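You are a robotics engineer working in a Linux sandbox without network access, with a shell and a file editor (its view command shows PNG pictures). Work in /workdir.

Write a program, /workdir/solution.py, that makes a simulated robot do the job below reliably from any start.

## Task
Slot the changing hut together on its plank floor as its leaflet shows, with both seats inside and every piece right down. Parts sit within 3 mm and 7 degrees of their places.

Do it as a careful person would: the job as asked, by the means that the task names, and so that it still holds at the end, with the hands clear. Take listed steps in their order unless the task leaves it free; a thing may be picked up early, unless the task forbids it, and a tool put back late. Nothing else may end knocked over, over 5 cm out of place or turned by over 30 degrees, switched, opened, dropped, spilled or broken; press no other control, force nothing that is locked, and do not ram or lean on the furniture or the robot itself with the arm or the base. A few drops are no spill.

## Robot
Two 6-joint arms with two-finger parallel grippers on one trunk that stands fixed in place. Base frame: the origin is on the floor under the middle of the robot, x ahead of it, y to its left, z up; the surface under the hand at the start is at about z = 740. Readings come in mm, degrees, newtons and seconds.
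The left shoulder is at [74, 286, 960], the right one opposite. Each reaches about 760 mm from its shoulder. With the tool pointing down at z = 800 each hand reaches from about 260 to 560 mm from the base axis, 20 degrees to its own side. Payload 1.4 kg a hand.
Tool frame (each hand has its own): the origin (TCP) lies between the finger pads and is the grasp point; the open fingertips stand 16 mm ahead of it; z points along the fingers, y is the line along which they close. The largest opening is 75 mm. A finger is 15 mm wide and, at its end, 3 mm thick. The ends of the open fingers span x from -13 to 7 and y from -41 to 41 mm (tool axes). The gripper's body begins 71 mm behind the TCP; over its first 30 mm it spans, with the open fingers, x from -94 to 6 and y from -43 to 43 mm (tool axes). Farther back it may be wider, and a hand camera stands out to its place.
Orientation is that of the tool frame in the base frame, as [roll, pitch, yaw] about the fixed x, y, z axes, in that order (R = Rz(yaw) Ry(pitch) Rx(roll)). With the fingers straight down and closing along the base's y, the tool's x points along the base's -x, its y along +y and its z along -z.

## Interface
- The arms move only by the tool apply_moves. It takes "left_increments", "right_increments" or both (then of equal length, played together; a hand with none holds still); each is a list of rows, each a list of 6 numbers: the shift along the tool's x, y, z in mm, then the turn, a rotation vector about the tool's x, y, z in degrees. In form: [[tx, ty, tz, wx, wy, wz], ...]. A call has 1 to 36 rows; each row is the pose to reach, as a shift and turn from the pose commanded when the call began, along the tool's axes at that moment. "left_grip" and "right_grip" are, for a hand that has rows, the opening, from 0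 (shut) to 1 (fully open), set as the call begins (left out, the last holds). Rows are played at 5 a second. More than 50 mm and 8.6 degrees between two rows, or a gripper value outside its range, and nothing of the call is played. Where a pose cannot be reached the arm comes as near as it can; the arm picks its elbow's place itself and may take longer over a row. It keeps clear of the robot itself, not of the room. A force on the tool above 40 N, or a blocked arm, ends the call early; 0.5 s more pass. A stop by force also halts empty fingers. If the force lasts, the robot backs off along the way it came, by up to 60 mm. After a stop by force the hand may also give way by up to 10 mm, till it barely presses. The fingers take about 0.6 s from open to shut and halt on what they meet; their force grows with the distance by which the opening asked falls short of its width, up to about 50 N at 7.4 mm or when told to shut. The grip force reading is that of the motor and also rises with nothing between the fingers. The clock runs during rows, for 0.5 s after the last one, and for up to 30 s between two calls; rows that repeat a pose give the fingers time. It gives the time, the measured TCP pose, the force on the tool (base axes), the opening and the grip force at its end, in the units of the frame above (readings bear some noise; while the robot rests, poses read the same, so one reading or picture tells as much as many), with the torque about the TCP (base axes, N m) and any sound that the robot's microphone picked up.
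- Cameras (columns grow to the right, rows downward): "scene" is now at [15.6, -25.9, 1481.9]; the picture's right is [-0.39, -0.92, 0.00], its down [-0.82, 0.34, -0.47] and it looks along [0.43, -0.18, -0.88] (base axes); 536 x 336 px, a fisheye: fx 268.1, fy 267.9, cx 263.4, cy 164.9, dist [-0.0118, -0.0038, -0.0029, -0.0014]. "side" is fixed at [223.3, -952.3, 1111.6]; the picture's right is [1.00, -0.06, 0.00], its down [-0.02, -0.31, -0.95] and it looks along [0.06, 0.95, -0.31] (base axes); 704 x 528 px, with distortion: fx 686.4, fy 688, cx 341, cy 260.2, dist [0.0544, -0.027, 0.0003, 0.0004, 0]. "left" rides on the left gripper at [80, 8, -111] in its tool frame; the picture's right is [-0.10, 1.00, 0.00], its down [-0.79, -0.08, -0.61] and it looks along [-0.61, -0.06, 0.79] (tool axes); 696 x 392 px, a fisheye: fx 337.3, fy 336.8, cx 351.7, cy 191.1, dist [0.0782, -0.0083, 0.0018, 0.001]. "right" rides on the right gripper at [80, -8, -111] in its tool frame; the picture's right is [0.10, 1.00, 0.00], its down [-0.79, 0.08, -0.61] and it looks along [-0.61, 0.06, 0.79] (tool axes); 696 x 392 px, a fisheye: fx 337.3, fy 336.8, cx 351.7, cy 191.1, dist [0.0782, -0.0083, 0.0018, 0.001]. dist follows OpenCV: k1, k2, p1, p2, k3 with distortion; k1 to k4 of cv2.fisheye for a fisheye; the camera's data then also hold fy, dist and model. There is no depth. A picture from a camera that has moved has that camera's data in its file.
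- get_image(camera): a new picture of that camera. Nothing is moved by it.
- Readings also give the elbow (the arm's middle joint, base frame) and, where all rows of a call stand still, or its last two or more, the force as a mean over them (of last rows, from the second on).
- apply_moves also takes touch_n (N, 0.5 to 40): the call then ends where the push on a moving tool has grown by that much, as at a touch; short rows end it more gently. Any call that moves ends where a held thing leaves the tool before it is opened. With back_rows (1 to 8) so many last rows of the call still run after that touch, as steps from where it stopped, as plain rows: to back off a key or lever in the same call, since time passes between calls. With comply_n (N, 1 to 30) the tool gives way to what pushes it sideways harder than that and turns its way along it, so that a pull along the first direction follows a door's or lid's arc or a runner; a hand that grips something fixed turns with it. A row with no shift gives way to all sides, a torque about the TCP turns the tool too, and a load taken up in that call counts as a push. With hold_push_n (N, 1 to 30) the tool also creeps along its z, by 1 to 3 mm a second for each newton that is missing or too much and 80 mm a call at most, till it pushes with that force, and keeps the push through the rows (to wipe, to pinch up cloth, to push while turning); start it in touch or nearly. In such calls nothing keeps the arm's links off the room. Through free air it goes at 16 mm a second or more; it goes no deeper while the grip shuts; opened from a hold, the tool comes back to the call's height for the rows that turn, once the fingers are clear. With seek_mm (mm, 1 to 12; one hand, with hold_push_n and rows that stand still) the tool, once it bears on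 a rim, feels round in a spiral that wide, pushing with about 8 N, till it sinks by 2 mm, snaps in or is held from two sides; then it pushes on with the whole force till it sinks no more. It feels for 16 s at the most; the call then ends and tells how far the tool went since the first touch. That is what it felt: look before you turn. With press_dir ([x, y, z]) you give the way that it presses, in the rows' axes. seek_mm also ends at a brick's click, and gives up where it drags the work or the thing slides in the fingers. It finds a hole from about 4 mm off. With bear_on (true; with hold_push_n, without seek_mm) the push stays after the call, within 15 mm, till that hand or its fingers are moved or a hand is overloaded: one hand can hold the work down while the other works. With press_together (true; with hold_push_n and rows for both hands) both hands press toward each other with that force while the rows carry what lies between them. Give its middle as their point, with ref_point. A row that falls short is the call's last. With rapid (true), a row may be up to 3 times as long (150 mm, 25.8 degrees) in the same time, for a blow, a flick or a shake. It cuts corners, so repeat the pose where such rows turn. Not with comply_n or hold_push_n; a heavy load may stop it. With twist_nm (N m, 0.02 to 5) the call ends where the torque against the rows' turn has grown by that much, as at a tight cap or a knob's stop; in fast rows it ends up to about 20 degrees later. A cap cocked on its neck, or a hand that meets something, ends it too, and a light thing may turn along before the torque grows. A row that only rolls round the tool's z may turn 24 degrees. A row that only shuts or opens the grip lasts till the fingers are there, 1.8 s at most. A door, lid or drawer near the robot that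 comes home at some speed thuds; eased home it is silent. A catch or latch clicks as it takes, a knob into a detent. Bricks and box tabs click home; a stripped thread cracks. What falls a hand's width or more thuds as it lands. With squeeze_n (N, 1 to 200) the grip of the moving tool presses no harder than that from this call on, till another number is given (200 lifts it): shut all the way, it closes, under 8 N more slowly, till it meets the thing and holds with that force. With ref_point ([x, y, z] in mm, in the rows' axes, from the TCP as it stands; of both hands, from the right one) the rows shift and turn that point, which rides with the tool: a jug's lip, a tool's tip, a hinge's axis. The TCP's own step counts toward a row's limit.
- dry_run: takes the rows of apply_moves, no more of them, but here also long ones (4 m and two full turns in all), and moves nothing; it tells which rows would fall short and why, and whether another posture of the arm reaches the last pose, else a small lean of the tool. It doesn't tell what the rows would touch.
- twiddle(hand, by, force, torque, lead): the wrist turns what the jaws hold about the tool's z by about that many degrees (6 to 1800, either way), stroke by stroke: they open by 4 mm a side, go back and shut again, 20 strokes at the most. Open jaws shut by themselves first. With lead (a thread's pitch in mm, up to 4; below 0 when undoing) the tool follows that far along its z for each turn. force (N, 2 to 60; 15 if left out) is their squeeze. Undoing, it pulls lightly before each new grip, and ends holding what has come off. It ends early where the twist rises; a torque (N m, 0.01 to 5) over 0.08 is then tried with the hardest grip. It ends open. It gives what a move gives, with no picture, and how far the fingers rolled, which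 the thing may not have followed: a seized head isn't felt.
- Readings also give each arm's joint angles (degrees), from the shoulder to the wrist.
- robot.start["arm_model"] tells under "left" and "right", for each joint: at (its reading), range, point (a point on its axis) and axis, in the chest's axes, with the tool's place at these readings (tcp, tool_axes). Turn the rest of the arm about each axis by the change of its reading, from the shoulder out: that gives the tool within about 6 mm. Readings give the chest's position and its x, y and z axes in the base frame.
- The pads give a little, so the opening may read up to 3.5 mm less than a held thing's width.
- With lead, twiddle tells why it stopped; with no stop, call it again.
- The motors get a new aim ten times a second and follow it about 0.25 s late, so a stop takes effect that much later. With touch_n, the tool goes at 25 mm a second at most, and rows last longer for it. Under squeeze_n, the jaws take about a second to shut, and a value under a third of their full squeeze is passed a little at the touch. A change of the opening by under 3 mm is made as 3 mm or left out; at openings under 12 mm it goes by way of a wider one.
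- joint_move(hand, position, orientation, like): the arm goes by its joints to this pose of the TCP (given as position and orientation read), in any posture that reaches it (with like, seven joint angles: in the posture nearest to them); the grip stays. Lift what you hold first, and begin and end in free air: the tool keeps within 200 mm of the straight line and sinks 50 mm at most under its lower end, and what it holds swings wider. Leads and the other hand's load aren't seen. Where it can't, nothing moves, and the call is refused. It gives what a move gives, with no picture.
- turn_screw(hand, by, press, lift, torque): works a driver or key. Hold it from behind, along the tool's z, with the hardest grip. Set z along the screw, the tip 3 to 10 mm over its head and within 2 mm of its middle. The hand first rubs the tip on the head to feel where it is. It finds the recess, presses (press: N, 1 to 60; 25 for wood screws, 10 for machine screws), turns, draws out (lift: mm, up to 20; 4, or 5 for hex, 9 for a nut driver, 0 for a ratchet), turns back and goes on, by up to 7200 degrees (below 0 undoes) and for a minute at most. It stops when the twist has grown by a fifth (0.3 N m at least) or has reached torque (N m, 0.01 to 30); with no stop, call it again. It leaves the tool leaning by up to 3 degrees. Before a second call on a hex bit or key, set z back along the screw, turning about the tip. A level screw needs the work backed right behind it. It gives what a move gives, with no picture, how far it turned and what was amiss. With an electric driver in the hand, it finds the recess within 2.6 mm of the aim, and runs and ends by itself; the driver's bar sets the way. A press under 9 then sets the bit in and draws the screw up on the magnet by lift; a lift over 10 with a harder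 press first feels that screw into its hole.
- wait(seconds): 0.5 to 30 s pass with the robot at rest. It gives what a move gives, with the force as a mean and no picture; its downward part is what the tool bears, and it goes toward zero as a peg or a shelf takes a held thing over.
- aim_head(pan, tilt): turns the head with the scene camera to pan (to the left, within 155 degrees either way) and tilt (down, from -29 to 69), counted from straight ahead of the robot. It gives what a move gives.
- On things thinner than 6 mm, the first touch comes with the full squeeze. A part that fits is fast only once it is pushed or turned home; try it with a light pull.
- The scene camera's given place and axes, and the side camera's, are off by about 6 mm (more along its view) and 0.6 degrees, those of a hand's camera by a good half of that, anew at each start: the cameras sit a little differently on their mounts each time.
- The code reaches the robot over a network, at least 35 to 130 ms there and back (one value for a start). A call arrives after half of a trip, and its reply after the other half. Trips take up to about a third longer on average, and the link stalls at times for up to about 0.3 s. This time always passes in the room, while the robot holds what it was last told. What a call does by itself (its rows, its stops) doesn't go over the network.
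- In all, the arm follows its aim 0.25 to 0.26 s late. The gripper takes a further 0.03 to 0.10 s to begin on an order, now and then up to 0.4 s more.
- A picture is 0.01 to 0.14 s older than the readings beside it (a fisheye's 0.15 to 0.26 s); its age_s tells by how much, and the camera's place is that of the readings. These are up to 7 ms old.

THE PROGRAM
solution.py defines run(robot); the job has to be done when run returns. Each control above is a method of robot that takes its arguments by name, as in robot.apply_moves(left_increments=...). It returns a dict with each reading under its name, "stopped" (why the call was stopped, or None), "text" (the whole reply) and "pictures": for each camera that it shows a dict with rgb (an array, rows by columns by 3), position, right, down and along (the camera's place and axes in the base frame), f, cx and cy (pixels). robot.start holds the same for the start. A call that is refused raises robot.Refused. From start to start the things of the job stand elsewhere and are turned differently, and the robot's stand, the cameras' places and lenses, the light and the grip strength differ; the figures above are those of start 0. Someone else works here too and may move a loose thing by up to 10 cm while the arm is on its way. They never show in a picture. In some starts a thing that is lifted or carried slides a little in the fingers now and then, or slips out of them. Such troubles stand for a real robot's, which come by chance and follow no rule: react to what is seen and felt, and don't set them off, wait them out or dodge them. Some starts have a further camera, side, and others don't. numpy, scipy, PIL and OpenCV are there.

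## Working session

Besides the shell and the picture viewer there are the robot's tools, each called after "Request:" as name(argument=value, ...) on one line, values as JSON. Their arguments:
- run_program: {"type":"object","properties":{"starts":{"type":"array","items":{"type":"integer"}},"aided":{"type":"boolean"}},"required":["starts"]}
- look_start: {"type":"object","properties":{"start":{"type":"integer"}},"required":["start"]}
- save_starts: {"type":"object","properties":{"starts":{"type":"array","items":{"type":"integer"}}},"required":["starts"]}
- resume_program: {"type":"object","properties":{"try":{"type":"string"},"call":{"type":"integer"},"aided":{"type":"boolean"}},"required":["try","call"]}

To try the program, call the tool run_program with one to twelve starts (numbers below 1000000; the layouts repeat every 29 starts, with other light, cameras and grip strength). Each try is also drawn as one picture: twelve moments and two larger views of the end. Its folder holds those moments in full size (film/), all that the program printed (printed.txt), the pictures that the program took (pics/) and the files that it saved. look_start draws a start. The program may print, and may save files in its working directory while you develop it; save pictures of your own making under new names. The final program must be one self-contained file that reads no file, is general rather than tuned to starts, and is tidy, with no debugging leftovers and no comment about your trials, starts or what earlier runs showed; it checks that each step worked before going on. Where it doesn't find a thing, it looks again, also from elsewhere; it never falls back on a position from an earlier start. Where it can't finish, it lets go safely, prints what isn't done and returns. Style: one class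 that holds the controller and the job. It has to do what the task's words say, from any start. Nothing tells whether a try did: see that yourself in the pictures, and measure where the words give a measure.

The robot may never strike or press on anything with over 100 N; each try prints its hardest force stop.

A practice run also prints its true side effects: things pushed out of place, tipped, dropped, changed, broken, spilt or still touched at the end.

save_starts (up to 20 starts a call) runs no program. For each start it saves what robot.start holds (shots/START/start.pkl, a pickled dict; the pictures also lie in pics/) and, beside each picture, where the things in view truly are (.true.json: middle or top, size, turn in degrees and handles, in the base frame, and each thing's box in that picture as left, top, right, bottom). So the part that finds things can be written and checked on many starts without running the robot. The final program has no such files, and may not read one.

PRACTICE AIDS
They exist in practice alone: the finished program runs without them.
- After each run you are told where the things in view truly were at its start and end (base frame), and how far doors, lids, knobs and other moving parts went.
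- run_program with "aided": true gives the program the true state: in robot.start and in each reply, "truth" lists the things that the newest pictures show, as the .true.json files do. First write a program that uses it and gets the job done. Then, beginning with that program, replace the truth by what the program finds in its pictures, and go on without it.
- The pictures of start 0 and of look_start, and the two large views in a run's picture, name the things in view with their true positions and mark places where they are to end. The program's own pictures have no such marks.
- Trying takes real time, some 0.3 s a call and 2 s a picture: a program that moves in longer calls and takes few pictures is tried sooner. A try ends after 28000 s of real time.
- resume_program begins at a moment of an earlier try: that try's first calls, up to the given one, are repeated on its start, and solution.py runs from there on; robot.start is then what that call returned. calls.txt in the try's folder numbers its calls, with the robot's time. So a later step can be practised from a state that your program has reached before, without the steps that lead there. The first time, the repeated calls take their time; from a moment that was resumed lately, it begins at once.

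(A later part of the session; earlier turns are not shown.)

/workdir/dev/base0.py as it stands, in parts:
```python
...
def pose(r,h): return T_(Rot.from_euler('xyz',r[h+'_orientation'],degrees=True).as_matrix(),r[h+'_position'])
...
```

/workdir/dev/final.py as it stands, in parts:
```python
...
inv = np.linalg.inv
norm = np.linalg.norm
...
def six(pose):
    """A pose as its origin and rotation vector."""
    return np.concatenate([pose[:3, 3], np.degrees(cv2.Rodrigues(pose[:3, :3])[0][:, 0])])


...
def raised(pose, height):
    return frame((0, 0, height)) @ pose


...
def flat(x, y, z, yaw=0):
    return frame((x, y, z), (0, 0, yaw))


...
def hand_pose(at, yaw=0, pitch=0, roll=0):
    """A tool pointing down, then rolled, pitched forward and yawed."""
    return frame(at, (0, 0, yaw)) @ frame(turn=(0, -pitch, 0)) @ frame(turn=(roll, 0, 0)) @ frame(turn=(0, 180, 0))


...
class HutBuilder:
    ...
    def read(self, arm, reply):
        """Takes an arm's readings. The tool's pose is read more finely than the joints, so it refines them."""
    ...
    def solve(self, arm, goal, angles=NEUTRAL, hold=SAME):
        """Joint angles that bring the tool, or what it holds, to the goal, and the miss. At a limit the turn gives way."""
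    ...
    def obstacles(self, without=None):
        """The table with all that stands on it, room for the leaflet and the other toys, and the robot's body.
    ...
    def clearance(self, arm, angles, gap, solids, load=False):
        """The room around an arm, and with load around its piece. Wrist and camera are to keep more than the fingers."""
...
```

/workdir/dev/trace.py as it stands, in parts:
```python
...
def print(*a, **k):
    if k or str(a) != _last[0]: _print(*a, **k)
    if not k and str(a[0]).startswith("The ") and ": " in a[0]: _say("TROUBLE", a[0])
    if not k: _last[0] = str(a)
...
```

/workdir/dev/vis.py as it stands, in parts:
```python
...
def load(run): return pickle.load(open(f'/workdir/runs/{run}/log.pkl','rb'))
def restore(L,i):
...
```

```bash
cd /workdir; cat > dev/tr.sh <<'E'
#!/bin/sh
# tr.sh RUN FROM TO: a compact piece of a trace, between two patterns
awk "/$2/{p=1} p{print} p&&/$3/{exit}" /workdir/runs/$1/trace.txt | grep -v "opening" | sed -E 's/^\[ *([0-9]+)\|[ 0-9]*\]/\1/; s/  +/ /g; s/\[ /[/g; s/ ([lr]\??) ([0-9.\/,R]+) \[[^]]*\]/ \1 \2/g' | cut -c1-${4:-230}
E
chmod +x dev/tr.sh; dev/tr.sh 016_start38 "PLAN.*fence" "DONE roof"
```

```text
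654 PLAN c248 fence right final=True cost 0.0 w3 from [-135.0 180.0 22.0] y90 p10 r0 to [-81.9 -71.4 24.0] y90 p10 r0 (0.1s)
657 route right -> [-135.0 169.6 81.1] y90 p10 r-0 top 175 (0.2s)
662 look#214 c251 r 0.87/468,1.00/1 | 0.55/60 moved [-0.0 0.1 0.0 -0.1 -0.1 0.1] togoal [251.3 53.4 -2.0 -0.1 -0.1 0.1]
666 glide c252 e79 off [0.1 -2.2 -1.0] F [0.1 -1.4 -0.2]
670 shake c253 e79 off [-0.5 -1.9 -2.8] F [-1.0 -1.1 -0.8]
674 shake c254 e79 off [-1.2 -1.3 -1.6] F [0.5 2.1 -0.2]
676 shut c255 gap 2.5
679 glide c257 e76 off [-1.5 -1.2 -4.6] F [1.8 2.8 -0.9] togoal [249.6 53.0 21.6 -0.2 0.8 -0.4]
679 route right -> [-81.9 -63.2 62.1] y90 p12 r-0 top 93 (0.1s)
682 vantage [-275.9 72.4 140.2] y-80 p40 r0 (2.4s)
692 look#224 c262 l 0.99/83,0.94/190 r 1.00/101,0.97/754 | 0.56/78 inhand [-8.9 0.3 -8.9 0.1 -1.1 -0.1] togoal [4.8 3.5 37.8 0.4 -0.2 -0.3]
696 glide c263 e126 off [-1.5 0.1 0.5] F [-1.4 -0.8 0.5] togoal [0.0 1.5 15.5 0.1 0.1 0.1]
701 shake c264 e127 off [-0.4 1.1 8.2] F [-1.6 -0.7 8.2] togoal [1.1 0.5 3.2 0.1 -0.1 -0.1]
701 look#227 c266 l 0.99/72,0.87/174 r 1.00/108,0.97/808 | 0.60/80 inhand [-2.9 -0.1 1.0 0.2 7.0 -0.2] togoal [0.7 0.3 3.9 -0.1 6.7 -0.0]
706 glide c268 e127 off [-1.0 0.0 -2.5] F [-0.7 -0.7 -1.5] togoal [0.7 1.4 10.6 0.0 6.8 0.1]
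708 glide c269 e130 off [-1.8 -1.0 -2.6] F [0.5 0.8 -1.6] togoal [-1.2 2.0 12.4 0.4 0.5 0.1]
708 look#231 c271 l 0.99/77,0.92/173 r 1.00/109,0.98/821 | 0.83/84 inhand [-0.5 0.0 0.4 -0.3 2.9 0.2] togoal [-1.3 2.4 11.1 0.8 3.5 0.1]
722 shake c273 e133 off [-0.8 0.5 -0.2] F [-1.7 -0.9 -0.3] togoal [0.5 0.9 0.8 0.1 0.1 0.1]
726 shake c274 e133 off [-0.8 0.1 4.2] F [-2.9 -0.9 3.5] togoal [-0.0 0.9 -0.8 0.2 0.2 -0.1]
726 look#235 c276 l 0.97/72,0.92/167 r 1.00/124,0.98/783 | 0.66/82 inhand [0.1 0.0 -0.4 -0.1 -0.2 -0.0] togoal [-0.4 0.7 0.3 0.3 -0.1 -0.1]
733 glide c279 e129 off [-1.7 0.5 -2.4] F [-2.0 0.3 -0.6]
733 look#239 c281 l 0.98/122,0.89/177 r 1.00/161,0.99/682 | 0.43/92 moved [-0.0 0.0 0.0 0.0 0.0 0.0] togoal [0.3 0.7 0.8 0.3 -0.1 0.0]
741 TROUBLE The fence: it does not sit right.
741 FIND fence
742 route right -> [-97.0 -70.2 177.9] y0 p-10 r-0 top 178 (0.1s)
747 look#243 c285 r 0.93/554,0.95/618 | 0.72/61 moved [-0.2 0.9 -1.6 2.2 -0.3 0.3] togoal [-0.5 1.1 -0.8 2.5 -0.4 0.3]
747 DONE fence 98 floor [1.2 -1.2 0.0 0.0 0.0 -0.0]
747 PLAN c285 fence left final=True cost 0.0 w3 from [-135.0 270.0 22.0] y-90 p10 r0 to [-81.8 70.9 24.0] y-90 p10 r0 (0.2s)
750 route right -> [-139.0 -358.0 272.4] y-37 p21 r-0 top 272 (0.1s)
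754 route left -> [-135.0 280.4 81.1] y-90 p10 r0 top 281 (0.1s)
760 look#247 c289 l 0.70/397,1.00/74 | 0.60/63 moved [0.0 -0.2 -0.0 -0.7 -0.0 -0.1] togoal [198.6 52.9 -2.0 -0.7 -0.0 -0.1]
764 glide c290 e142 off [-0.4 1.6 -0.5] F [-1.9 0.4 0.1]
768 shake c291 e142 off [-0.8 0.9 -1.4] F [0.6 -0.5 -0.7]
769 !! 292 stopped in row 1 (left hand): the force on the tool passed its limit at 65 N (the readings are from after the stop); the commanded pose is now the measured one []
770 TROUBLE The fence: the left arm stopped short (stopped in row 1 (left hand): the force on the tool passed its limit at 65 N (the readings are from after the stop); the commanded pose is now the measured one).
770 PLAN c293 fence left final=True cost 0.7 w3 from [-135.1 270.0 22.0] y-90 p-0 r1 to [-81.9 71.5 24.0] y-90 p-0 r0 (0.2s)
771 route left -> [-135.8 270.0 82.0] y-90 p-0 r1 top 240 (0.3s)
776 look#254 c296 l 0.83/386,1.00/80 | 0.83/60 moved [0.1 -0.1 -0.0 1.1 0.1 0.0] togoal [198.4 51.9 -2.0 0.4 0.0 -0.1]
780 glide c297 e136 off [-2.3 0.7 -0.4] F [-2.6 0.3 0.1]
784 shake c298 e136 off [-1.0 -0.2 -0.6] F [0.4 0.9 -1.0]
786 shut c299 gap 2.5
788 glide c301 e134 off [-1.4 0.5 -0.5] F [1.6 0.1 -0.4] togoal [199.0 54.6 25.5 0.9 -0.1 -0.4]
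788 route left -> [-82.4 71.8 50.4] y-90 p-0 r0 top 94 (0.1s)
792 vantage [-29.3 -137.4 159.4] y105 p40 r0 (1.9s)
802 look#263 c306 r 0.95/132,0.93/117 l 0.99/120,0.96/748 | 0.84/58 inhand [-0.4 -0.1 -0.2 -0.4 -0.3 0.1] togoal [-1.4 1.4 26.3 0.1 -0.4 -0.4]
806 glide c307 e82 off [0.1 0.2 -1.4] F [1.9 -1.8 0.1] togoal [0.2 -0.0 13.6 0.2 -0.0 0.0]
811 shake c308 e83 off [-0.8 -0.8 5.5] F [-0.4 0.2 2.1] togoal [-0.7 0.8 0.5 0.0 -0.1 0.1]
811 look#266 c310 r 1.00/103,0.93/107 l 0.96/118,0.98/742 | 0.78/50 inhand [-0.2 -0.0 0.5 0.0 -0.2 -0.2] togoal [0.2 0.5 0.3 0.0 -0.0 0.3]
818 glide c313 e78 off [-1.6 1.3 -3.8] F [2.3 -2.4 0.7]
818 look#270 c315 r 0.95/154,0.92/112 l 1.00/101,0.95/709 | 0.82/89 moved [0.1 -0.7 0.8 -0.8 -0.1 0.0] togoal [0.5 0.1 1.5 -0.7 -0.2 0.3]
826 DONE fence 79 floor [0.5 0.2 0.0 0.0 0.0 0.1]
826 PLAN c316 roof right final=True cost 0.0 w14 from [-37.5 -244.8 45.5] y90 p10 r1 to [30.5 1.0 127.0] y90 p10 r-0 (0.0s)
828 route left -> [-140.7 527.7 280.6] y35 p24 r1 top 281 (0.1s)
834 route right -> [-36.9 -255.1 104.6] y90 p10 r1 top 273 (0.1s)
840 look#275 c320 r 1.00/368,0.99/196 | 0.96/242 moved [-0.1 0.0 -0.4 -0.5 0.1 0.0] togoal [-246.0 68.8 -81.9 0.1 0.2 -0.1]
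844 glide c321 e124 off [-4.3 3.5 -1.4] F [-0.5 -0.4 1.0]
848 shake c322 e124 off [-3.0 2.8 -1.8] F [-2.3 0.4 -0.7]
852 shake c323 e124 off [-1.2 3.2 -1.6] F [1.4 -0.6 -0.2]
856 shake c324 e124 off [-4.1 3.8 -2.9] F [1.2 -0.4 -1.2]
860 shake c325 e124 off [-4.3 3.0 -3.2] F [0.9 -0.1 -1.4]
861 shut c326 gap 13.4
864 glide c328 e122 off [-2.6 3.6 -2.6] F [2.5 0.4 -1.5] togoal [-247.2 74.0 -56.9 1.3 0.1 -0.2]
864 route right -> [30.5 1.8 161.4] y90 p10 r-0 top 178 (0.2s)
869 vantage [-184.0 78.0 221.5] y20 p40 r0 (2.9s)
878 look#287 c333 l 1.00/347,0.74/93 r 0.81/179,1.00/30 | 0.82/424 inhand [2.8 0.1 16.7 1.7 -0.1 0.1] togoal [1.6 1.3 20.1 -1.1 -0.2 0.1]
882 glide c335 e66 off [0.3 1.6 5.2] F [2.8 1.3 1.9] togoal [3.6 0.7 27.8 -1.3 -0.4 0.2]
883 glide c336 e64 off [-1.3 2.9 -2.0] F [-0.2 0.4 0.1] togoal [3.1 2.1 22.0 0.6 -0.1 0.2]
889 shake c337 e69 off [-1.3 2.2 -1.8] F [-3.5 -2.0 -1.6] togoal [2.1 2.0 -0.8 0.5 0.1 0.1]
889 look#292 c339 l 1.00/336,0.80/75 r 0.87/259,1.00/152 | 0.77/424 inhand [0.1 0.2 -0.1 0.6 -0.1 -0.1] togoal [0.8 0.9 -0.5 -0.2 0.0 -0.1]
894 shake c340 e67 off [0.5 2.3 -0.7] F [-1.8 -1.7 -0.4] togoal [2.3 -0.3 -0.2 0.2 0.0 -0.0]
894 look#294 c342 l 1.00/339,0.73/73 r 0.87/261,1.00/157 | 0.75/421 inhand [0.2 -0.0 -0.1 -0.1 -0.0 -0.0] togoal [2.9 0.2 -0.3 0.3 0.0 0.1]
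900 shake c343 e67 off [-0.2 2.3 -0.9] F [-6.0 -4.1 -2.7] togoal [2.3 0.4 -0.4 0.2 -0.0 -0.0]
900 look#296 c345 l 1.00/341,0.84/70 r 0.88/264,1.00/155 | 0.76/425 inhand [-0.0 0.0 -0.0 0.0 -0.0 -0.0] togoal [2.3 0.6 -0.2 0.1 0.0 -0.0]
905 shake c346 e67 off [0.1 3.3 -0.3] F [3.6 1.5 1.4] togoal [3.4 0.2 0.2 0.2 -0.1 -0.0]
905 look#298 c348 l 1.00/345,0.67/90 r 0.87/260,1.00/151 | 0.76/425 inhand [-0.1 0.0 0.0 0.1 0.1 -0.0] togoal [2.9 0.0 0.0 0.1 -0.0 -0.1]
911 shake c349 e67 off [0.2 2.8 -0.6] F [0.2 -0.3 0.0] togoal [2.9 0.0 -0.1 0.2 -0.1 -0.2]
911 look#300 c351 l 1.00/339,0.76/87 r 0.87/262,1.00/149 | 0.75/427 inhand [0.0 0.0 0.0 0.0 -0.0 -0.0] togoal [3.2 -0.0 0.0 0.1 -0.1 -0.2]
918 glide c354 e52 off [-0.1 2.1 -1.1] F [1.1 0.7 -0.5]
918 look#304 c356 l 1.00/343,0.77/82 r 0.92/265,1.00/114 | 0.79/418 moved [-1.5 -0.5 -0.6 -0.3 0.1 0.0] togoal [2.4 0.0 -0.7 -0.1 0.1 -0.1]
925 TROUBLE The roof: it does not sit right.
925 PLAN c357 roof right final=True cost 0.7 w14 from [29.8 3.5 126.3] y-90 p0 r0 to [29.9 1.0 127.0] y-90 p-0 r0 (0.2s)
926 route right -> [29.7 3.5 186.3] y-90 p0 r0 top 201 (0.1s)
935 look#309 c361 r 1.00/201,1.00/186 | 0.96/250 moved [0.3 -0.4 0.3 0.3 -0.4 0.1] togoal [2.7 -0.2 -0.4 0.2 -0.4 0.0]
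939 glide c362 e84 off [-1.5 2.7 -0.7] F [-0.5 -0.9 0.1]
943 shake c363 e83 off [-0.6 2.0 -2.2] F [0.6 0.2 0.4]
947 shake c364 e83 off [-1.3 2.8 -2.1] F [2.9 2.0 1.2]
951 shake c365 e84 off [-1.4 2.6 -4.2] F [2.7 0.6 0.2]
955 shake c366 e84 off [-2.0 2.8 -2.6] F [3.7 1.0 1.5]
956 shut c367 gap 13.4
956 vantage [-152.8 94.8 236.0] y-30 p40 r-0 (3.1s)
965 look#318 c371 l 0.95/175,0.96/85 r 1.00/163,0.99/170 | 0.83/463 inhand [0.7 -0.1 -1.0 -0.8 -0.1 0.2] togoal [3.4 0.5 0.3 -0.4 -0.3 -0.2]
971 shake c372 e83 off [-0.4 2.9 -0.9] F [-1.6 -0.8 0.3] togoal [3.2 0.5 -0.4 0.1 -0.3 -0.0]
971 look#320 c374 l 0.95/190,0.92/84 r 1.00/159,1.00/163 | 0.83/460 inhand [0.1 0.0 -0.0 0.1 0.0 -0.0] togoal [3.0 0.4 -0.3 0.1 -0.3 -0.1]
976 shake c375 e83 off [0.5 3.0 -0.7] F [0.7 -0.1 -1.2] togoal [3.2 -0.3 -0.2 0.2 -0.2 -0.1]
976 look#322 c377 l 0.95/182,0.94/82 r 1.00/158,1.00/160 | 0.83/459 inhand [0.0 0.0 -0.0 0.0 0.0 -0.0] togoal [3.4 0.5 -0.1 0.3 -0.2 -0.0]
982 shake c378 e83 off [-0.5 3.1 -0.6] F [0.0 -0.4 0.1] togoal [3.3 0.8 -0.1 0.3 -0.3 0.1]
982 look#324 c380 l 0.93/179,0.92/86 r 1.00/163,1.00/159 | 0.82/461 inhand [0.0 0.0 0.0 0.0 -0.0 -0.0] togoal [2.6 0.5 -0.1 0.2 -0.3 -0.1]
987 shake c381 e83 off [-0.4 2.9 -0.6] F [-4.3 -2.0 0.4] togoal [3.2 0.6 -0.1 0.2 -0.3 -0.0]
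987 look#326 c383 l 0.93/179,0.92/78 r 1.00/160,1.00/164 | 0.83/464 inhand [0.0 0.0 0.0 0.0 -0.0 -0.0] togoal [3.6 0.4 -0.1 0.1 -0.3 0.1]
994 glide c386 e71 off [1.0 0.6 -3.1] F [1.7 -0.6 -0.6]
994 look#330 c388 l 0.93/184,0.94/80 r 1.00/205,1.00/176 | 0.84/470 moved [-1.5 -0.5 -0.1 -0.3 0.2 -0.2] togoal [2.9 0.6 -0.3 -0.1 -0.1 0.0]
1001 TROUBLE The roof: it does not sit right.
1001 PLAN c389 roof right final=True cost 1.0 w14 from [29.0 23.6 126.7] y90 p10 r-0 to [29.7 20.8 127.0] y90 p10 r-0 (0.2s)
1002 route right -> [29.0 13.2 185.8] y90 p10 r-0 top 189 (0.2s)
1011 look#335 c393 r 0.91/285,1.00/109 | 0.96/224 moved [-0.2 -0.3 0.0 0.0 0.4 -0.1] togoal [2.6 0.5 -0.2 -0.1 0.3 -0.0]
1014 glide c394 e70 off [-4.2 1.2 -5.9] F [-0.1 -0.3 -1.8]
1018 shake c395 e69 off [-0.7 3.2 0.5] F [0.2 1.0 0.2]
1022 shake c396 e70 off [-1.1 3.2 -1.2] F [-1.4 -1.3 -1.3]
1026 shake c397 e70 off [-0.5 2.7 -3.6] F [-2.1 -1.1 -1.8]
1030 shake c398 e70 off [-1.9 2.7 -2.9] F [2.8 1.9 0.4]
1032 shut c399 gap 13.4
1032 vantage None (1.2s)
1032 look#342 c400 r 0.87/285,1.00/154 | 0.91/265 inhand [-0.3 0.1 -0.5 0.5 -0.1 0.1] togoal [2.7 0.8 0.2 -0.5 0.3 -0.0]
1038 shake c401 e69 off [-0.2 3.3 -0.6] F [-1.0 -0.1 -0.5] togoal [3.1 0.1 -0.1 -0.1 0.1 0.0]
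1038 look#344 c402 r 0.86/285,1.00/150 | 0.91/270 inhand [-0.0 -0.0 0.0 -0.1 -0.0 0.0] togoal [3.0 -0.1 0.3 -0.1 0.2 0.1]
1043 shake c403 e69 off [0.0 1.6 -0.4] F [-2.7 -2.4 -0.9] togoal [1.5 0.1 0.2 0.1 0.1 -0.1]
1043 look#346 c404 r 0.86/277,1.00/151 | 0.91/271 inhand [0.0 -0.0 -0.0 -0.0 0.0 0.0] togoal [1.8 0.6 0.2 0.1 0.2 -0.1]
1048 shake c405 e70 off [-0.7 1.1 -0.3] F [-1.0 -0.6 0.2] togoal [0.9 0.9 0.3 0.1 0.1 0.0]
1048 look#348 c406 r 0.86/277,1.00/153 | 0.91/271 inhand [-0.0 -0.0 -0.0 -0.0 0.0 0.0] togoal [0.6 0.7 0.3 0.1 0.2 -0.0]
1054 glide c409 e58 off [0.1 1.4 -3.3] F [0.6 0.1 -0.2]
1054 look#352 c410 r 0.92/279,1.00/120 | 0.95/232 moved [-0.9 -0.7 -0.2 -0.2 0.2 -0.1] togoal [0.2 0.5 -0.1 -0.0 0.4 -0.1]
1054 DONE roof 228 floor [0.0 0.4 0.0 0.0 0.0 0.1]
```

```bash
cd /workdir; cat dev/vis.py | head -50; grep -n "look#247\|look#254" runs/016_start38/trace.txt | cut -c1-200; python3 - <<'E'
import pickle,numpy as np
L=pickle.load(open('/workdir/runs/016_start38/log.pkl','rb'))['log']
for e in L:
    if e['kind']=='call' and 289<=e['n']<=293:
        r=e['r']; print(e['n'],e['name'],{k:v for k,v in e['args'].items() if 'incr' not in k},r['left_position'],r['left_orientation'],r['left_wrist_force'],r['left_wrist_torque'],r['left_finger_gap'],r['left_grip_force'])
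E
```

```text
# vis.py RUN look#[l|r][:x0,y0,x1,y1] ... : pictures of looks, re-fitted, beside the drawing
import sys,os,pickle
os.environ['OMP_NUM_THREADS']='1'
exec(open('/workdir/dev/final.py').read())
np.set_printoptions(precision=1, suppress=True, linewidth=200, floatmode="fixed")
def load(run): return pickle.load(open(f'/workdir/runs/{run}/log.pkl','rb'))
def restore(L,i):
    e=L['log'][i]; pics=iter(L['pics'][e['pic']:])
    def get_image(camera):
        d,png=next(pics); return dict(pictures={camera:dict(d,rgb=cv2.imdecode(png,1))})
    b=HutBuilder(Record(start=L['start'],get_image=get_image)); s=e['state']
    b.base=b.beam.pose=s['base']
    old=len(s['parts'])<len(b.parts)
    for p,(pose,loose,*m) in zip(b.parts[old:],s['parts']):
        p.pose,p.loose=pose,loose; p.seen=m[0] if m else pose is not None
        if m: p.goals=m[1]
    e=dict(e,part=[i+old for i in e['part']])
    for a,d in zip(b.arms,s['arms']):
        vars(a).update(d); a.part=b.parts[d['part'][0]+old] if d['part'] else None
    return b,e
def relook(L,i):
    b,e=restore(L,i)
    arms=[b.arms[n=='right'] for n in e['arms']]
    return b,b.look(arms,b.parts[e['part'][0]] if e['part'] else None,e['spread'],e['improve'])
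if __name__=='__main__':
    L=load(sys.argv[1]); rows=[]; both='-d' in sys.argv
    for a in [x for x in sys.argv[2:] if x[0]!='-']:
        a,_,crop=a.partition(':'); cam=a[-1]; i=int(a[:-1])
        if both:
            b,views=relook(L,i); v=[v for v in views if v.camera[0]==cam][0]; ims=[v.rgb,v.drawing]
        else:
            e=L['log'][i]; ims=[cv2.imdecode(L['pics'][e['pic']+[n[0] for n in e['arms']].index(cam)][1],1)]
        for im in ims:
            if crop: x0,y0,x1,y1=map(int,crop.split(',')); im=cv2.resize(im[y0:y1,x0:x1],(696,392),interpolation=cv2.INTER_CUBIC)
            im=im.copy(); cv2.putText(im,a,(4,14),0,.5,(255,255,0)); rows.append(im)
    if len(rows)%2: rows.append(rows[0]*0)
    cv2.imwrite('/tmp/v.png',np.vstack([np.hstack(rows[i:i+2]) for i in range(0,len(rows),2)])[...,::-1])
234:[  760|1566]   look#247 c289 l 0.70/397,1.00/74 [-1.0 -1.5  1.3 -0.1  0.2  0.1] | 0.60/63 moved [ 0.0 -0.2 -0.0 -0.7 -0.0 -0.1] togoal [198.6  52.9  -2.0  -0.7  -0.0  -0.1]
242:[  776|1586]   look#254 c296 l 0.83/386,1.00/80 [-0.1 -0.8  0.3  0.2 -0.3 -0.2] | 0.83/60 moved [ 0.1 -0.1 -0.0  1.1  0.1  0.0] togoal [198.4  51.9  -2.0   0.4   0.0  -0.1]
290 apply_moves {} [271.5, 186.6, 781.5] [179.8, 12.3, 90.0] [-1.9, 0.4, 0.1] [0.04, -0.05, 0.01] 39.1 0.1
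291 apply_moves {} [271.1, 185.9, 780.6] [179.7, 12.4, 90.1] [0.6, -0.5, -0.7] [0.02, -0.02, 0.01] 39.1 0.0
292 apply_moves {'left_grip': 0.0, 'squeeze_n': 200} [273.4, 184.0, 784.6] [179.5, 12.9, 90.1] [-0.4, -1.0, 2.1] [0.04, 0.06, -0.02] 3.4 0.3
293 joint_move {'hand': 'left', 'position': [273.38277309509624, 184.00493890245485, 784.6219197836622], 'like': [29.924861990163635, 10.737734799920089, 0.0, 141.7409014528059, 20.53545772710021, 79.15894447284718, -59.24518135587652], 'orientation': [179.47019878790192, 12.863564538459102, 90.1333995394909]} [273.3, 183.8, 784.8] [179.5, 12.9, 90.1] [-0.2, 0.7, 0.4] [-0.01, -0.03, 0.01] 3.4 0.5
```

```bash
cd /workdir; python3 dev/vis.py 016_start38 247l:200,120,500,290 224l 224r:200,120,500,290 -d
```

```text
(no output)
```

View /tmp/v.png

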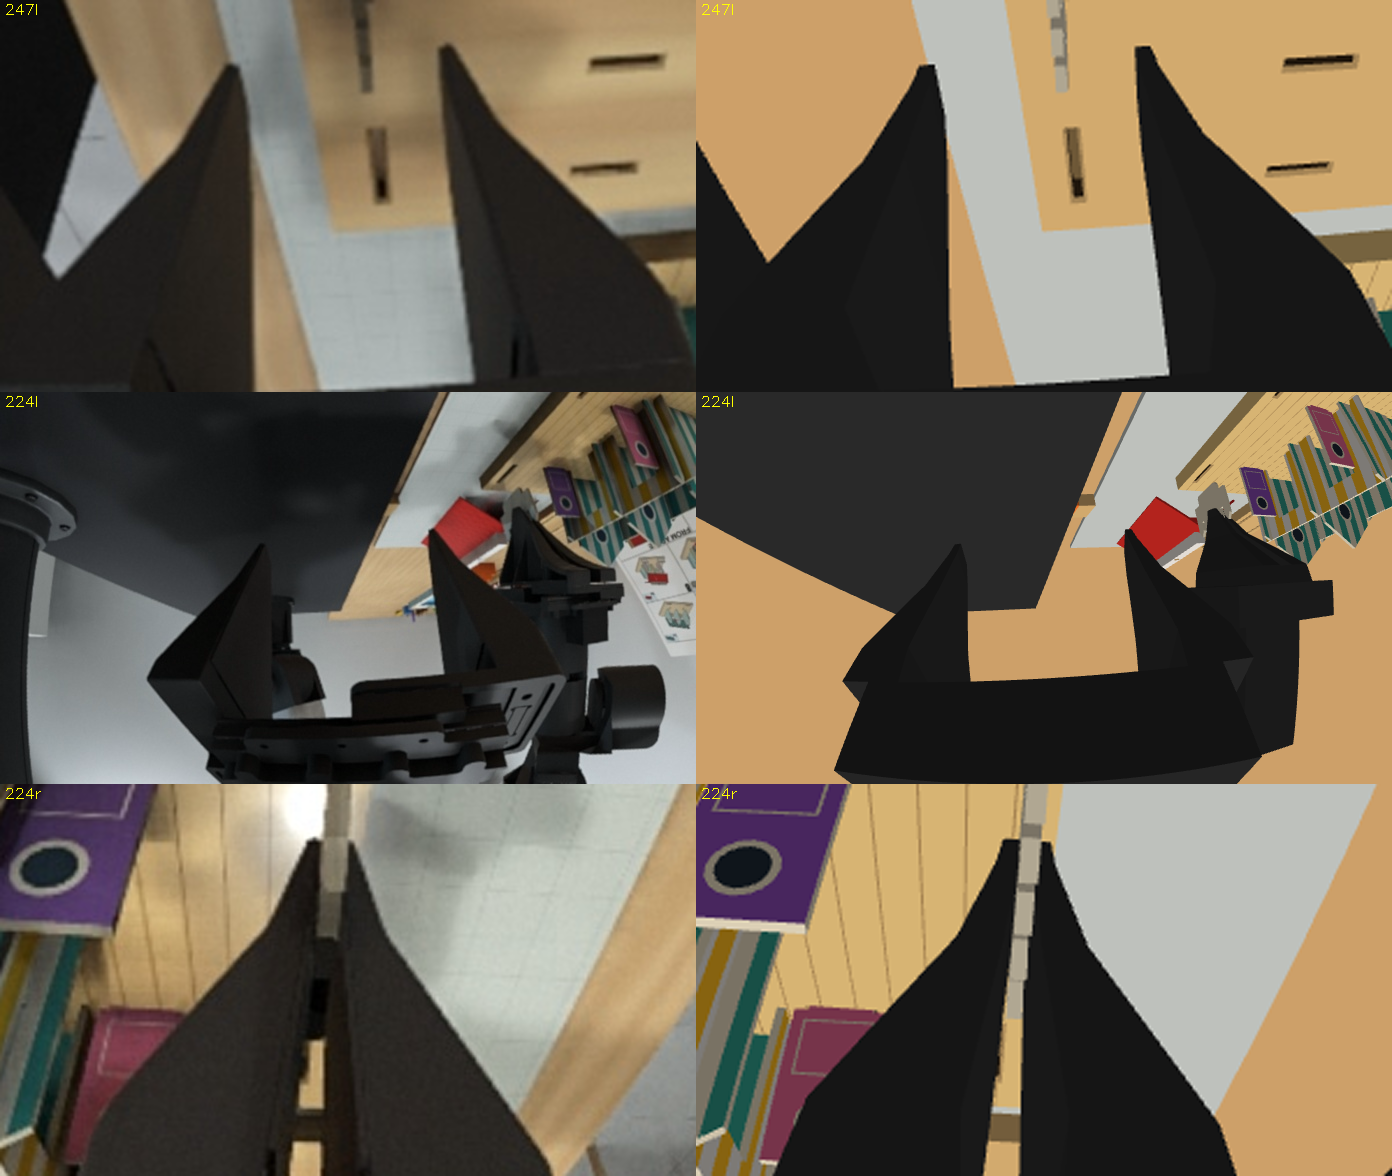

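```bash
cd /workdir; dev/tr.sh 014_start32 "PLAN.*plain" "DONE doorway|FAILED doorway" 200 | head -70
```

```text
325 PLAN c128 plain wall right final=True cost 2.8 w3 from [115.0 -265.0 53.0] y90 p40 r0 to [70.0 -20.0 66.0] y90 p40 r0 (12.1s)
336 route left -> [-210.3 416.4 277.5] y17 p24 r1 top 278 (0.0s)
341 route right -> [114.8 -303.5 98.9] y92 p38 r-14 top 278 (0.1s)
346 look#113 c132 r 0.70/225 | 0.54/285 moved [0.1 -1.1 0.2 0.2 0.5 -1.7] togoal [-244.9 -46.1 -12.8 0.2 0.5 -1.7]
352 glide c134 e27 off [-5.4 0.1 -13.8] F [9.7 -1.4 -1.6]
356 shake c135 e27 off [-6.1 1.8 -14.6] F [8.1 -2.3 -1.3]
360 shake c136 e27 off [0.4 -0.1 -4.3] F [2.3 0.0 -0.6]
362 shut c137 gap 3.4
364 glide c138 e28 off [-3.9 -0.8 -19.2] F [-6.1 1.1 -5.6] togoal [-247.3 -40.6 -8.7 -5.4 2.5 -2.1]
364 route right -> [64.7 -22.5 166.6] y92 p41 r-5 top 167 (0.1s)
368 vantage [-94.3 71.5 164.5] y20 p40 r-0 (2.0s)
376 look#123 c143 l 0.93/606 r 0.94/309 | 0.64/532 inhand [5.9 0.0 -0.3 -0.1 3.1 -0.3] togoal [-1.2 -5.9 106.0 -6.4 1.0 -0.8]
380 glide c144 e29 off [0.3 -0.5 -15.0] F [-1.7 0.0 -3.3] togoal [-1.6 0.7 72.7 -1.8 -0.3 -1.5]
385 shake c145 e27 off [-0.5 0.7 -16.6] F [12.3 3.3 -0.7] togoal [0.1 1.9 41.2 -0.1 -0.1 -0.6]
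385 look#126 c147 l 0.92/604 r 0.89/179 | 0.84/446 inhand [6.1 -0.4 9.6 0.5 0.3 0.2] togoal [-0.3 -0.4 29.6 0.0 -0.3 -0.9]
392 shake c148 e34 off [2.1 -1.7 31.7] F [-12.0 -4.1 4.4] togoal [1.7 -3.6 32.4 -0.9 -2.4 -0.6]
392 look#128 c150 l 0.92/611 r 0.75/161 | 0.81/397 inhand [-2.5 -1.2 -0.1 -0.0 0.6 -1.4] togoal [0.4 -6.2 36.7 -2.3 -2.2 -0.6]
400 shake c151 e25 off [8.9 -1.1 28.0] F [6.4 -1.7 7.2] togoal [2.3 -12.6 39.1 -2.5 -2.5 -0.7]
400 look#130 c153 l 0.94/603 r 0.92/165 | 0.82/364 inhand [0.8 -0.1 2.6 -0.4 -0.6 -0.0] togoal [0.3 -8.3 35.9 -2.2 -2.7 0.3]
407 shake c154 e26 off [-1.7 -0.2 -4.7] F [8.6 1.9 2.8] togoal [-0.8 2.8 4.9 0.5 0.3 -0.2]
407 look#132 c156 l 0.94/560 r 0.94/191 | 0.69/370 inhand [-3.8 0.9 -2.3 0.7 0.3 0.8] togoal [1.7 -2.5 12.2 -0.3 0.2 -0.9]
414 shake c157 e32 off [1.4 0.6 19.8] F [9.2 1.4 8.0] togoal [2.6 -2.1 8.4 -0.4 -1.4 -0.3]
414 look#134 c159 l 0.94/559 r 0.95/206 | 0.88/295 inhand [4.7 0.6 0.4 -0.7 0.1 0.7] togoal [1.0 0.6 3.3 1.4 -0.8 -0.7]
421 glide c161 e27 off [2.7 2.3 16.4] F [-9.7 -2.3 0.3]
421 look#137 c163 l 0.97/535 r 0.95/288 | 0.90/258 moved [2.4 -3.1 2.0 -0.6 0.6 1.2] togoal [1.1 2.6 -0.2 1.8 0.1 0.5]
427 DONE plain wall 102
427 PLAN c164 doorway wall right final=True cost 2.5 w3 from [68.0 -275.0 53.0] y90 p30 r0 to [-10.0 -30.0 66.0] y90 p30 r0 (13.6s)
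439 route right -> [67.7 -305.0 105.0] y93 p31 r-4 top 140 (0.2s)
443 look#141 c167 r 0.90/424 | 0.86/333 moved [-0.1 -0.1 0.0 -0.1 -0.0 0.0] togoal [-245.1 -78.1 -13.0 -0.1 -0.0 0.0]
448 glide c169 e41 off [6.8 -9.5 22.0] F [-6.3 -1.3 4.7]
452 shake c170 e41 off [9.3 -8.9 22.4] F [0.7 -2.4 6.1]
456 shake c171 e39 off [12.9 -11.1 28.4] F [-6.9 -1.1 6.3]
460 shake c172 e39 off [16.6 -13.2 34.6] F [7.8 -4.7 11.6]
464 shake c173 e39 off [19.9 -14.5 39.9] F [-0.1 -2.8 11.5]
468 shake c174 e40 off [22.7 -16.1 45.5] F [0.9 -4.2 11.9]
470 shut c175 gap 0.0
475 glide c177 e27 off [26.5 -2.0 -3.8] F [5.3 0.3 -1.2]
475 TROUBLE <run_path>.Trouble: the fingers missed it
475 PLAN c177 doorway wall right final=True cost 2.3 w3 from [68.0 -285.1 53.0] y90 p20 r-0 to [-10.0 -40.0 66.0] y90 p20 r0 (12.0s)
485 route right -> [68.0 -305.7 109.4] y90 p20 r-1 top 109 (0.0s)
487 look#154 c180 r 0.99/435 | 0.81/185 moved [0.3 -0.3 0.2 -3.6 0.5 0.1] togoal [-244.8 -78.4 -12.8 -3.7 0.5 0.1]
492 glide c182 e57 off [9.1 -7.3 24.8] F [-6.1 -0.6 5.5]
496 shake c183 e57 off [11.0 -7.2 24.5] F [-5.2 -0.8 6.6]
500 shake c184 e56 off [14.9 -9.1 31.2] F [-5.4 -0.6 8.6]
504 shake c185 e55 off [19.4 -10.9 37.8] F [5.4 -1.7 11.3]
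508 shake c186 e57 off [22.6 -12.8 43.6] F [-3.1 -1.7 10.7]
512 shake c187 e57 off [26.3 -14.6 49.6] F [-7.1 -1.0 12.0]
514 shut c188 gap 0.0
518 glide c190 e49 off [2.1 -2.5 12.9] F [0.7 1.5 2.7]
518 TROUBLE <run_path>.Trouble: the fingers missed it
518 PLAN c190 doorway wall right final=True cost 3.7 w3 from [63.8 -274.2 60.3] y92 p29 r-4 to [-10.0 -30.0 73.0] y90 p30 r0 (11.1s)
528 route right -> [60.5 -303.8 112.4] y92 p29 r-4 top 112 (0.0s)
530 look#167 c193 r 0.99/388 | 0.83/137 moved [-0.0 -0.3 0.0 -1.6 -0.2 -0.3] togoal [-244.8 -78.7 -12.7 -5.3 0.3 -0.2]
535 glide c195 e62 off [-3.8 0.1 -9.0] F [2.8 -0.3 -0.4]
539 shake c196 e62 off [-0.5 0.3 -1.3] F [-0.5 -0.4 -0.3]
541 shut c197 gap 2.3
543 glide c198 e59 off [-0.2 -0.4 -1.8] F [0.0 0.8 -0.7] togoal [-245.2 -78.5 9.5 -5.2 0.3 -0.3]
543 route right -> [-10.0 -30.0 172.1] y90 p30 r0 top 240 (0.3s)
543 END rss 280
```

```bash
cd /workdir; cat > /tmp/far.py <<'E'
import sys; sys.argv=['x']; sys.path.insert(0,'/workdir/dev')
exec(open('/workdir/dev/vis.py').read().split("if __name__")[0])
for run,i in (('016_start30',123),('014_start32',113)):
    L=load(run); b,e=restore(L,i); w=b.parts[6]; arm=b.arms[1]; print(run,w.name,six(inv(b.base)),arm.low,arm.high)
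    sol=b.obstacles(w); out=[]
    for x,z,yaw,p in product(range(-60,61,20),(66,73),(0,180),range(20,81,10)):
        g=hand_pose((x,0,z),yaw,p); a,m=b.solve(arm,w.pose@g)
        if norm(m[:3])>1 or norm(m[3:])>16: continue
        r=b.clearance(arm,a,15,sol)
        gs=[]
        for goal in w.goals[0],w.goals[0]@flat(0,0,0,180):
            a2,m2=b.solve(arm,goal@g); a3,m3=b.solve(arm,raised(goal,100)@g); gs.append((round(norm(m2[3:]),1),round(norm(m3[3:]),1),round(a2[2]),round(b.clearance(arm,a2,15,sol))))
        out.append((round(norm(m[3:]),1),x,z,yaw,p,round(r),m[3:],a[4].round(),[tuple(map(float,t)) for t in gs]))
    for o in [o for o in sorted(out,key=lambda o:o[0]) if o[5]>0 and abs(o[1])<=20 and o[2]==66][:14]: print(*o)
E
python3 /tmp/far.py
```

```text
016_start30 plain wall [509.9 -77.3 757.1  -0.1   0.1   0.2] [-145.0  -85.0   27.0  -86.0    5.0 -115.0] [170.0 115.0 172.0  86.0 175.0 115.0]
10.8 -20 66 180 30 13 [ 0.2 10.3 -3.2] 118.0 [(17.9, 37.7, 27.0, -4.0), (6.3, 12.7, 27.0, -4.0)]
10.8 -20 66 180 40 9 [-0.2  9.6 -5.0] 128.0 [(21.9, 39.4, 27.0, -4.0), (2.8, 8.7, 27.0, -4.0)]
11.1 -20 66 180 20 13 [ 0.6 11.0 -1.4] 108.0 [(14.0, 33.1, 27.0, -5.0), (10.1, 16.9, 27.0, -1.0)]
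11.2 -20 66 180 50 6 [-0.6  8.8 -6.9] 138.0 [(50.3, 40.2, 27.0, -15.0), (0.0, 4.9, 28.0, -4.0)]
11.2 0 66 180 20 13 [ 0.2 11.1 -1.4] 108.0 [(15.9, 54.1, 27.0, -3.0), (8.6, 15.4, 27.0, -4.0)]
11.2 0 66 180 30 13 [-0.2 10.7 -3.3] 118.0 [(20.1, 54.4, 27.0, -4.0), (5.1, 11.6, 27.0, -3.0)]
11.5 20 66 180 20 13 [-0.2 11.4 -1.4] 108.0 [(18.0, 24.8, 27.0, -4.0), (7.2, 14.1, 27.0, -3.0)]
11.6 0 66 180 40 2 [-0.6 10.3 -5.4] 128.0 [(24.3, 53.6, 27.0, -3.0), (2.0, 7.9, 27.0, -3.0)]
11.7 20 66 0 20 12 [ 0.5 11.4  2.5] 68.0 [(10.1, 16.9, 27.0, -1.0), (14.0, 33.1, 27.0, -5.0)]
11.8 -20 66 180 60 3 [-0.9  7.7 -8.9] 148.0 [(44.7, 41.0, 27.0, -15.0), (0.0, 1.4, 43.0, -4.0)]
11.8 20 66 180 30 8 [-0.6 11.3 -3.5] 118.0 [(22.4, 65.5, 27.0, -3.0), (4.0, 10.6, 27.0, -2.0)]
12.1 0 66 0 20 12 [ 1.0 11.8  2.6] 68.0 [(8.6, 15.4, 27.0, -4.0), (15.9, 54.1, 27.0, -3.0)]
12.1 20 66 0 30 12 [ 1.0 11.2  4.6] 58.0 [(6.3, 12.7, 27.0, -4.0), (17.9, 37.7, 27.0, -4.0)]
12.7 -20 66 0 20 12 [ 1.4 12.3  2.7] 68.0 [(7.2, 14.1, 27.0, -3.0), (18.0, 24.8, 27.0, -4.0)]
014_start32 plain wall [509.8 -28.2 755.1  -0.0   0.2   0.1] [-145.0  -85.0   27.0  -86.0    5.0 -115.0] [170.0 115.0 172.0  86.0 175.0 115.0]
6.5 -20 66 180 20 16 [-0.2  6.5 -0.9] 109.0 [(14.6, 73.1, 27.0, -1.0), (10.8, 17.6, 27.0, -4.0)]
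6.8 20 66 0 30 15 [-0.1  6.4  2.3] 60.0 [(6.1, 12.6, 27.0, -4.0), (19.4, 65.5, 27.0, -4.0)]
6.9 20 66 0 40 11 [0.2 6.0 3.5] 50.0 [(1.8, 7.7, 27.0, -3.0), (60.3, 58.6, 27.0, -15.0)]
7.0 0 66 180 20 16 [-0.5  6.9 -1.0] 109.0 [(17.2, 73.7, 27.0, -3.0), (8.9, 15.8, 27.0, -3.0)]
7.1 20 66 0 20 15 [-0.4  7.0  1.2] 70.0 [(10.8, 17.6, 27.0, -4.0), (14.6, 73.1, 27.0, -1.0)]
7.2 0 66 0 20 15 [-0.1  7.0  1.3] 70.0 [(8.9, 15.8, 27.0, -3.0), (17.2, 73.7, 27.0, -3.0)]
7.2 0 66 0 30 15 [0.2 6.8 2.5] 60.0 [(4.5, 11.1, 27.0, -3.0), (22.1, 66.3, 27.0, -4.0)]
7.3 -20 66 180 30 15 [-0.6  6.9 -2.3] 119.0 [(19.4, 65.5, 27.0, -4.0), (6.1, 12.6, 27.0, -4.0)]
7.4 -20 66 0 20 15 [0.2 7.2 1.3] 70.0 [(7.1, 14.1, 27.0, -2.0), (19.9, 74.4, 27.0, -4.0)]
7.5 20 66 0 50 8 [0.5 5.7 4.9] 40.0 [(0.0, 3.1, 40.0, -3.0), (53.9, 52.6, 27.0, -15.0)]
7.7 0 66 0 40 11 [0.5 6.6 3.9] 50.0 [(0.5, 6.5, 27.0, -2.0), (61.3, 59.6, 27.0, -13.0)]
7.7 20 66 180 20 15 [-0.8  7.5 -1.1] 109.0 [(19.9, 74.4, 27.0, -4.0), (7.1, 14.1, 27.0, -2.0)]
7.8 -20 66 0 30 14 [0.5 7.3 2.7] 60.0 [(3.0, 9.7, 27.0, -2.0), (24.8, 67.1, 27.0, -4.0)]
8.1 0 66 180 30 15 [-0.9  7.6 -2.5] 119.0 [(22.1, 66.3, 27.0, -4.0), (4.5, 11.1, 27.0, -3.0)]
```

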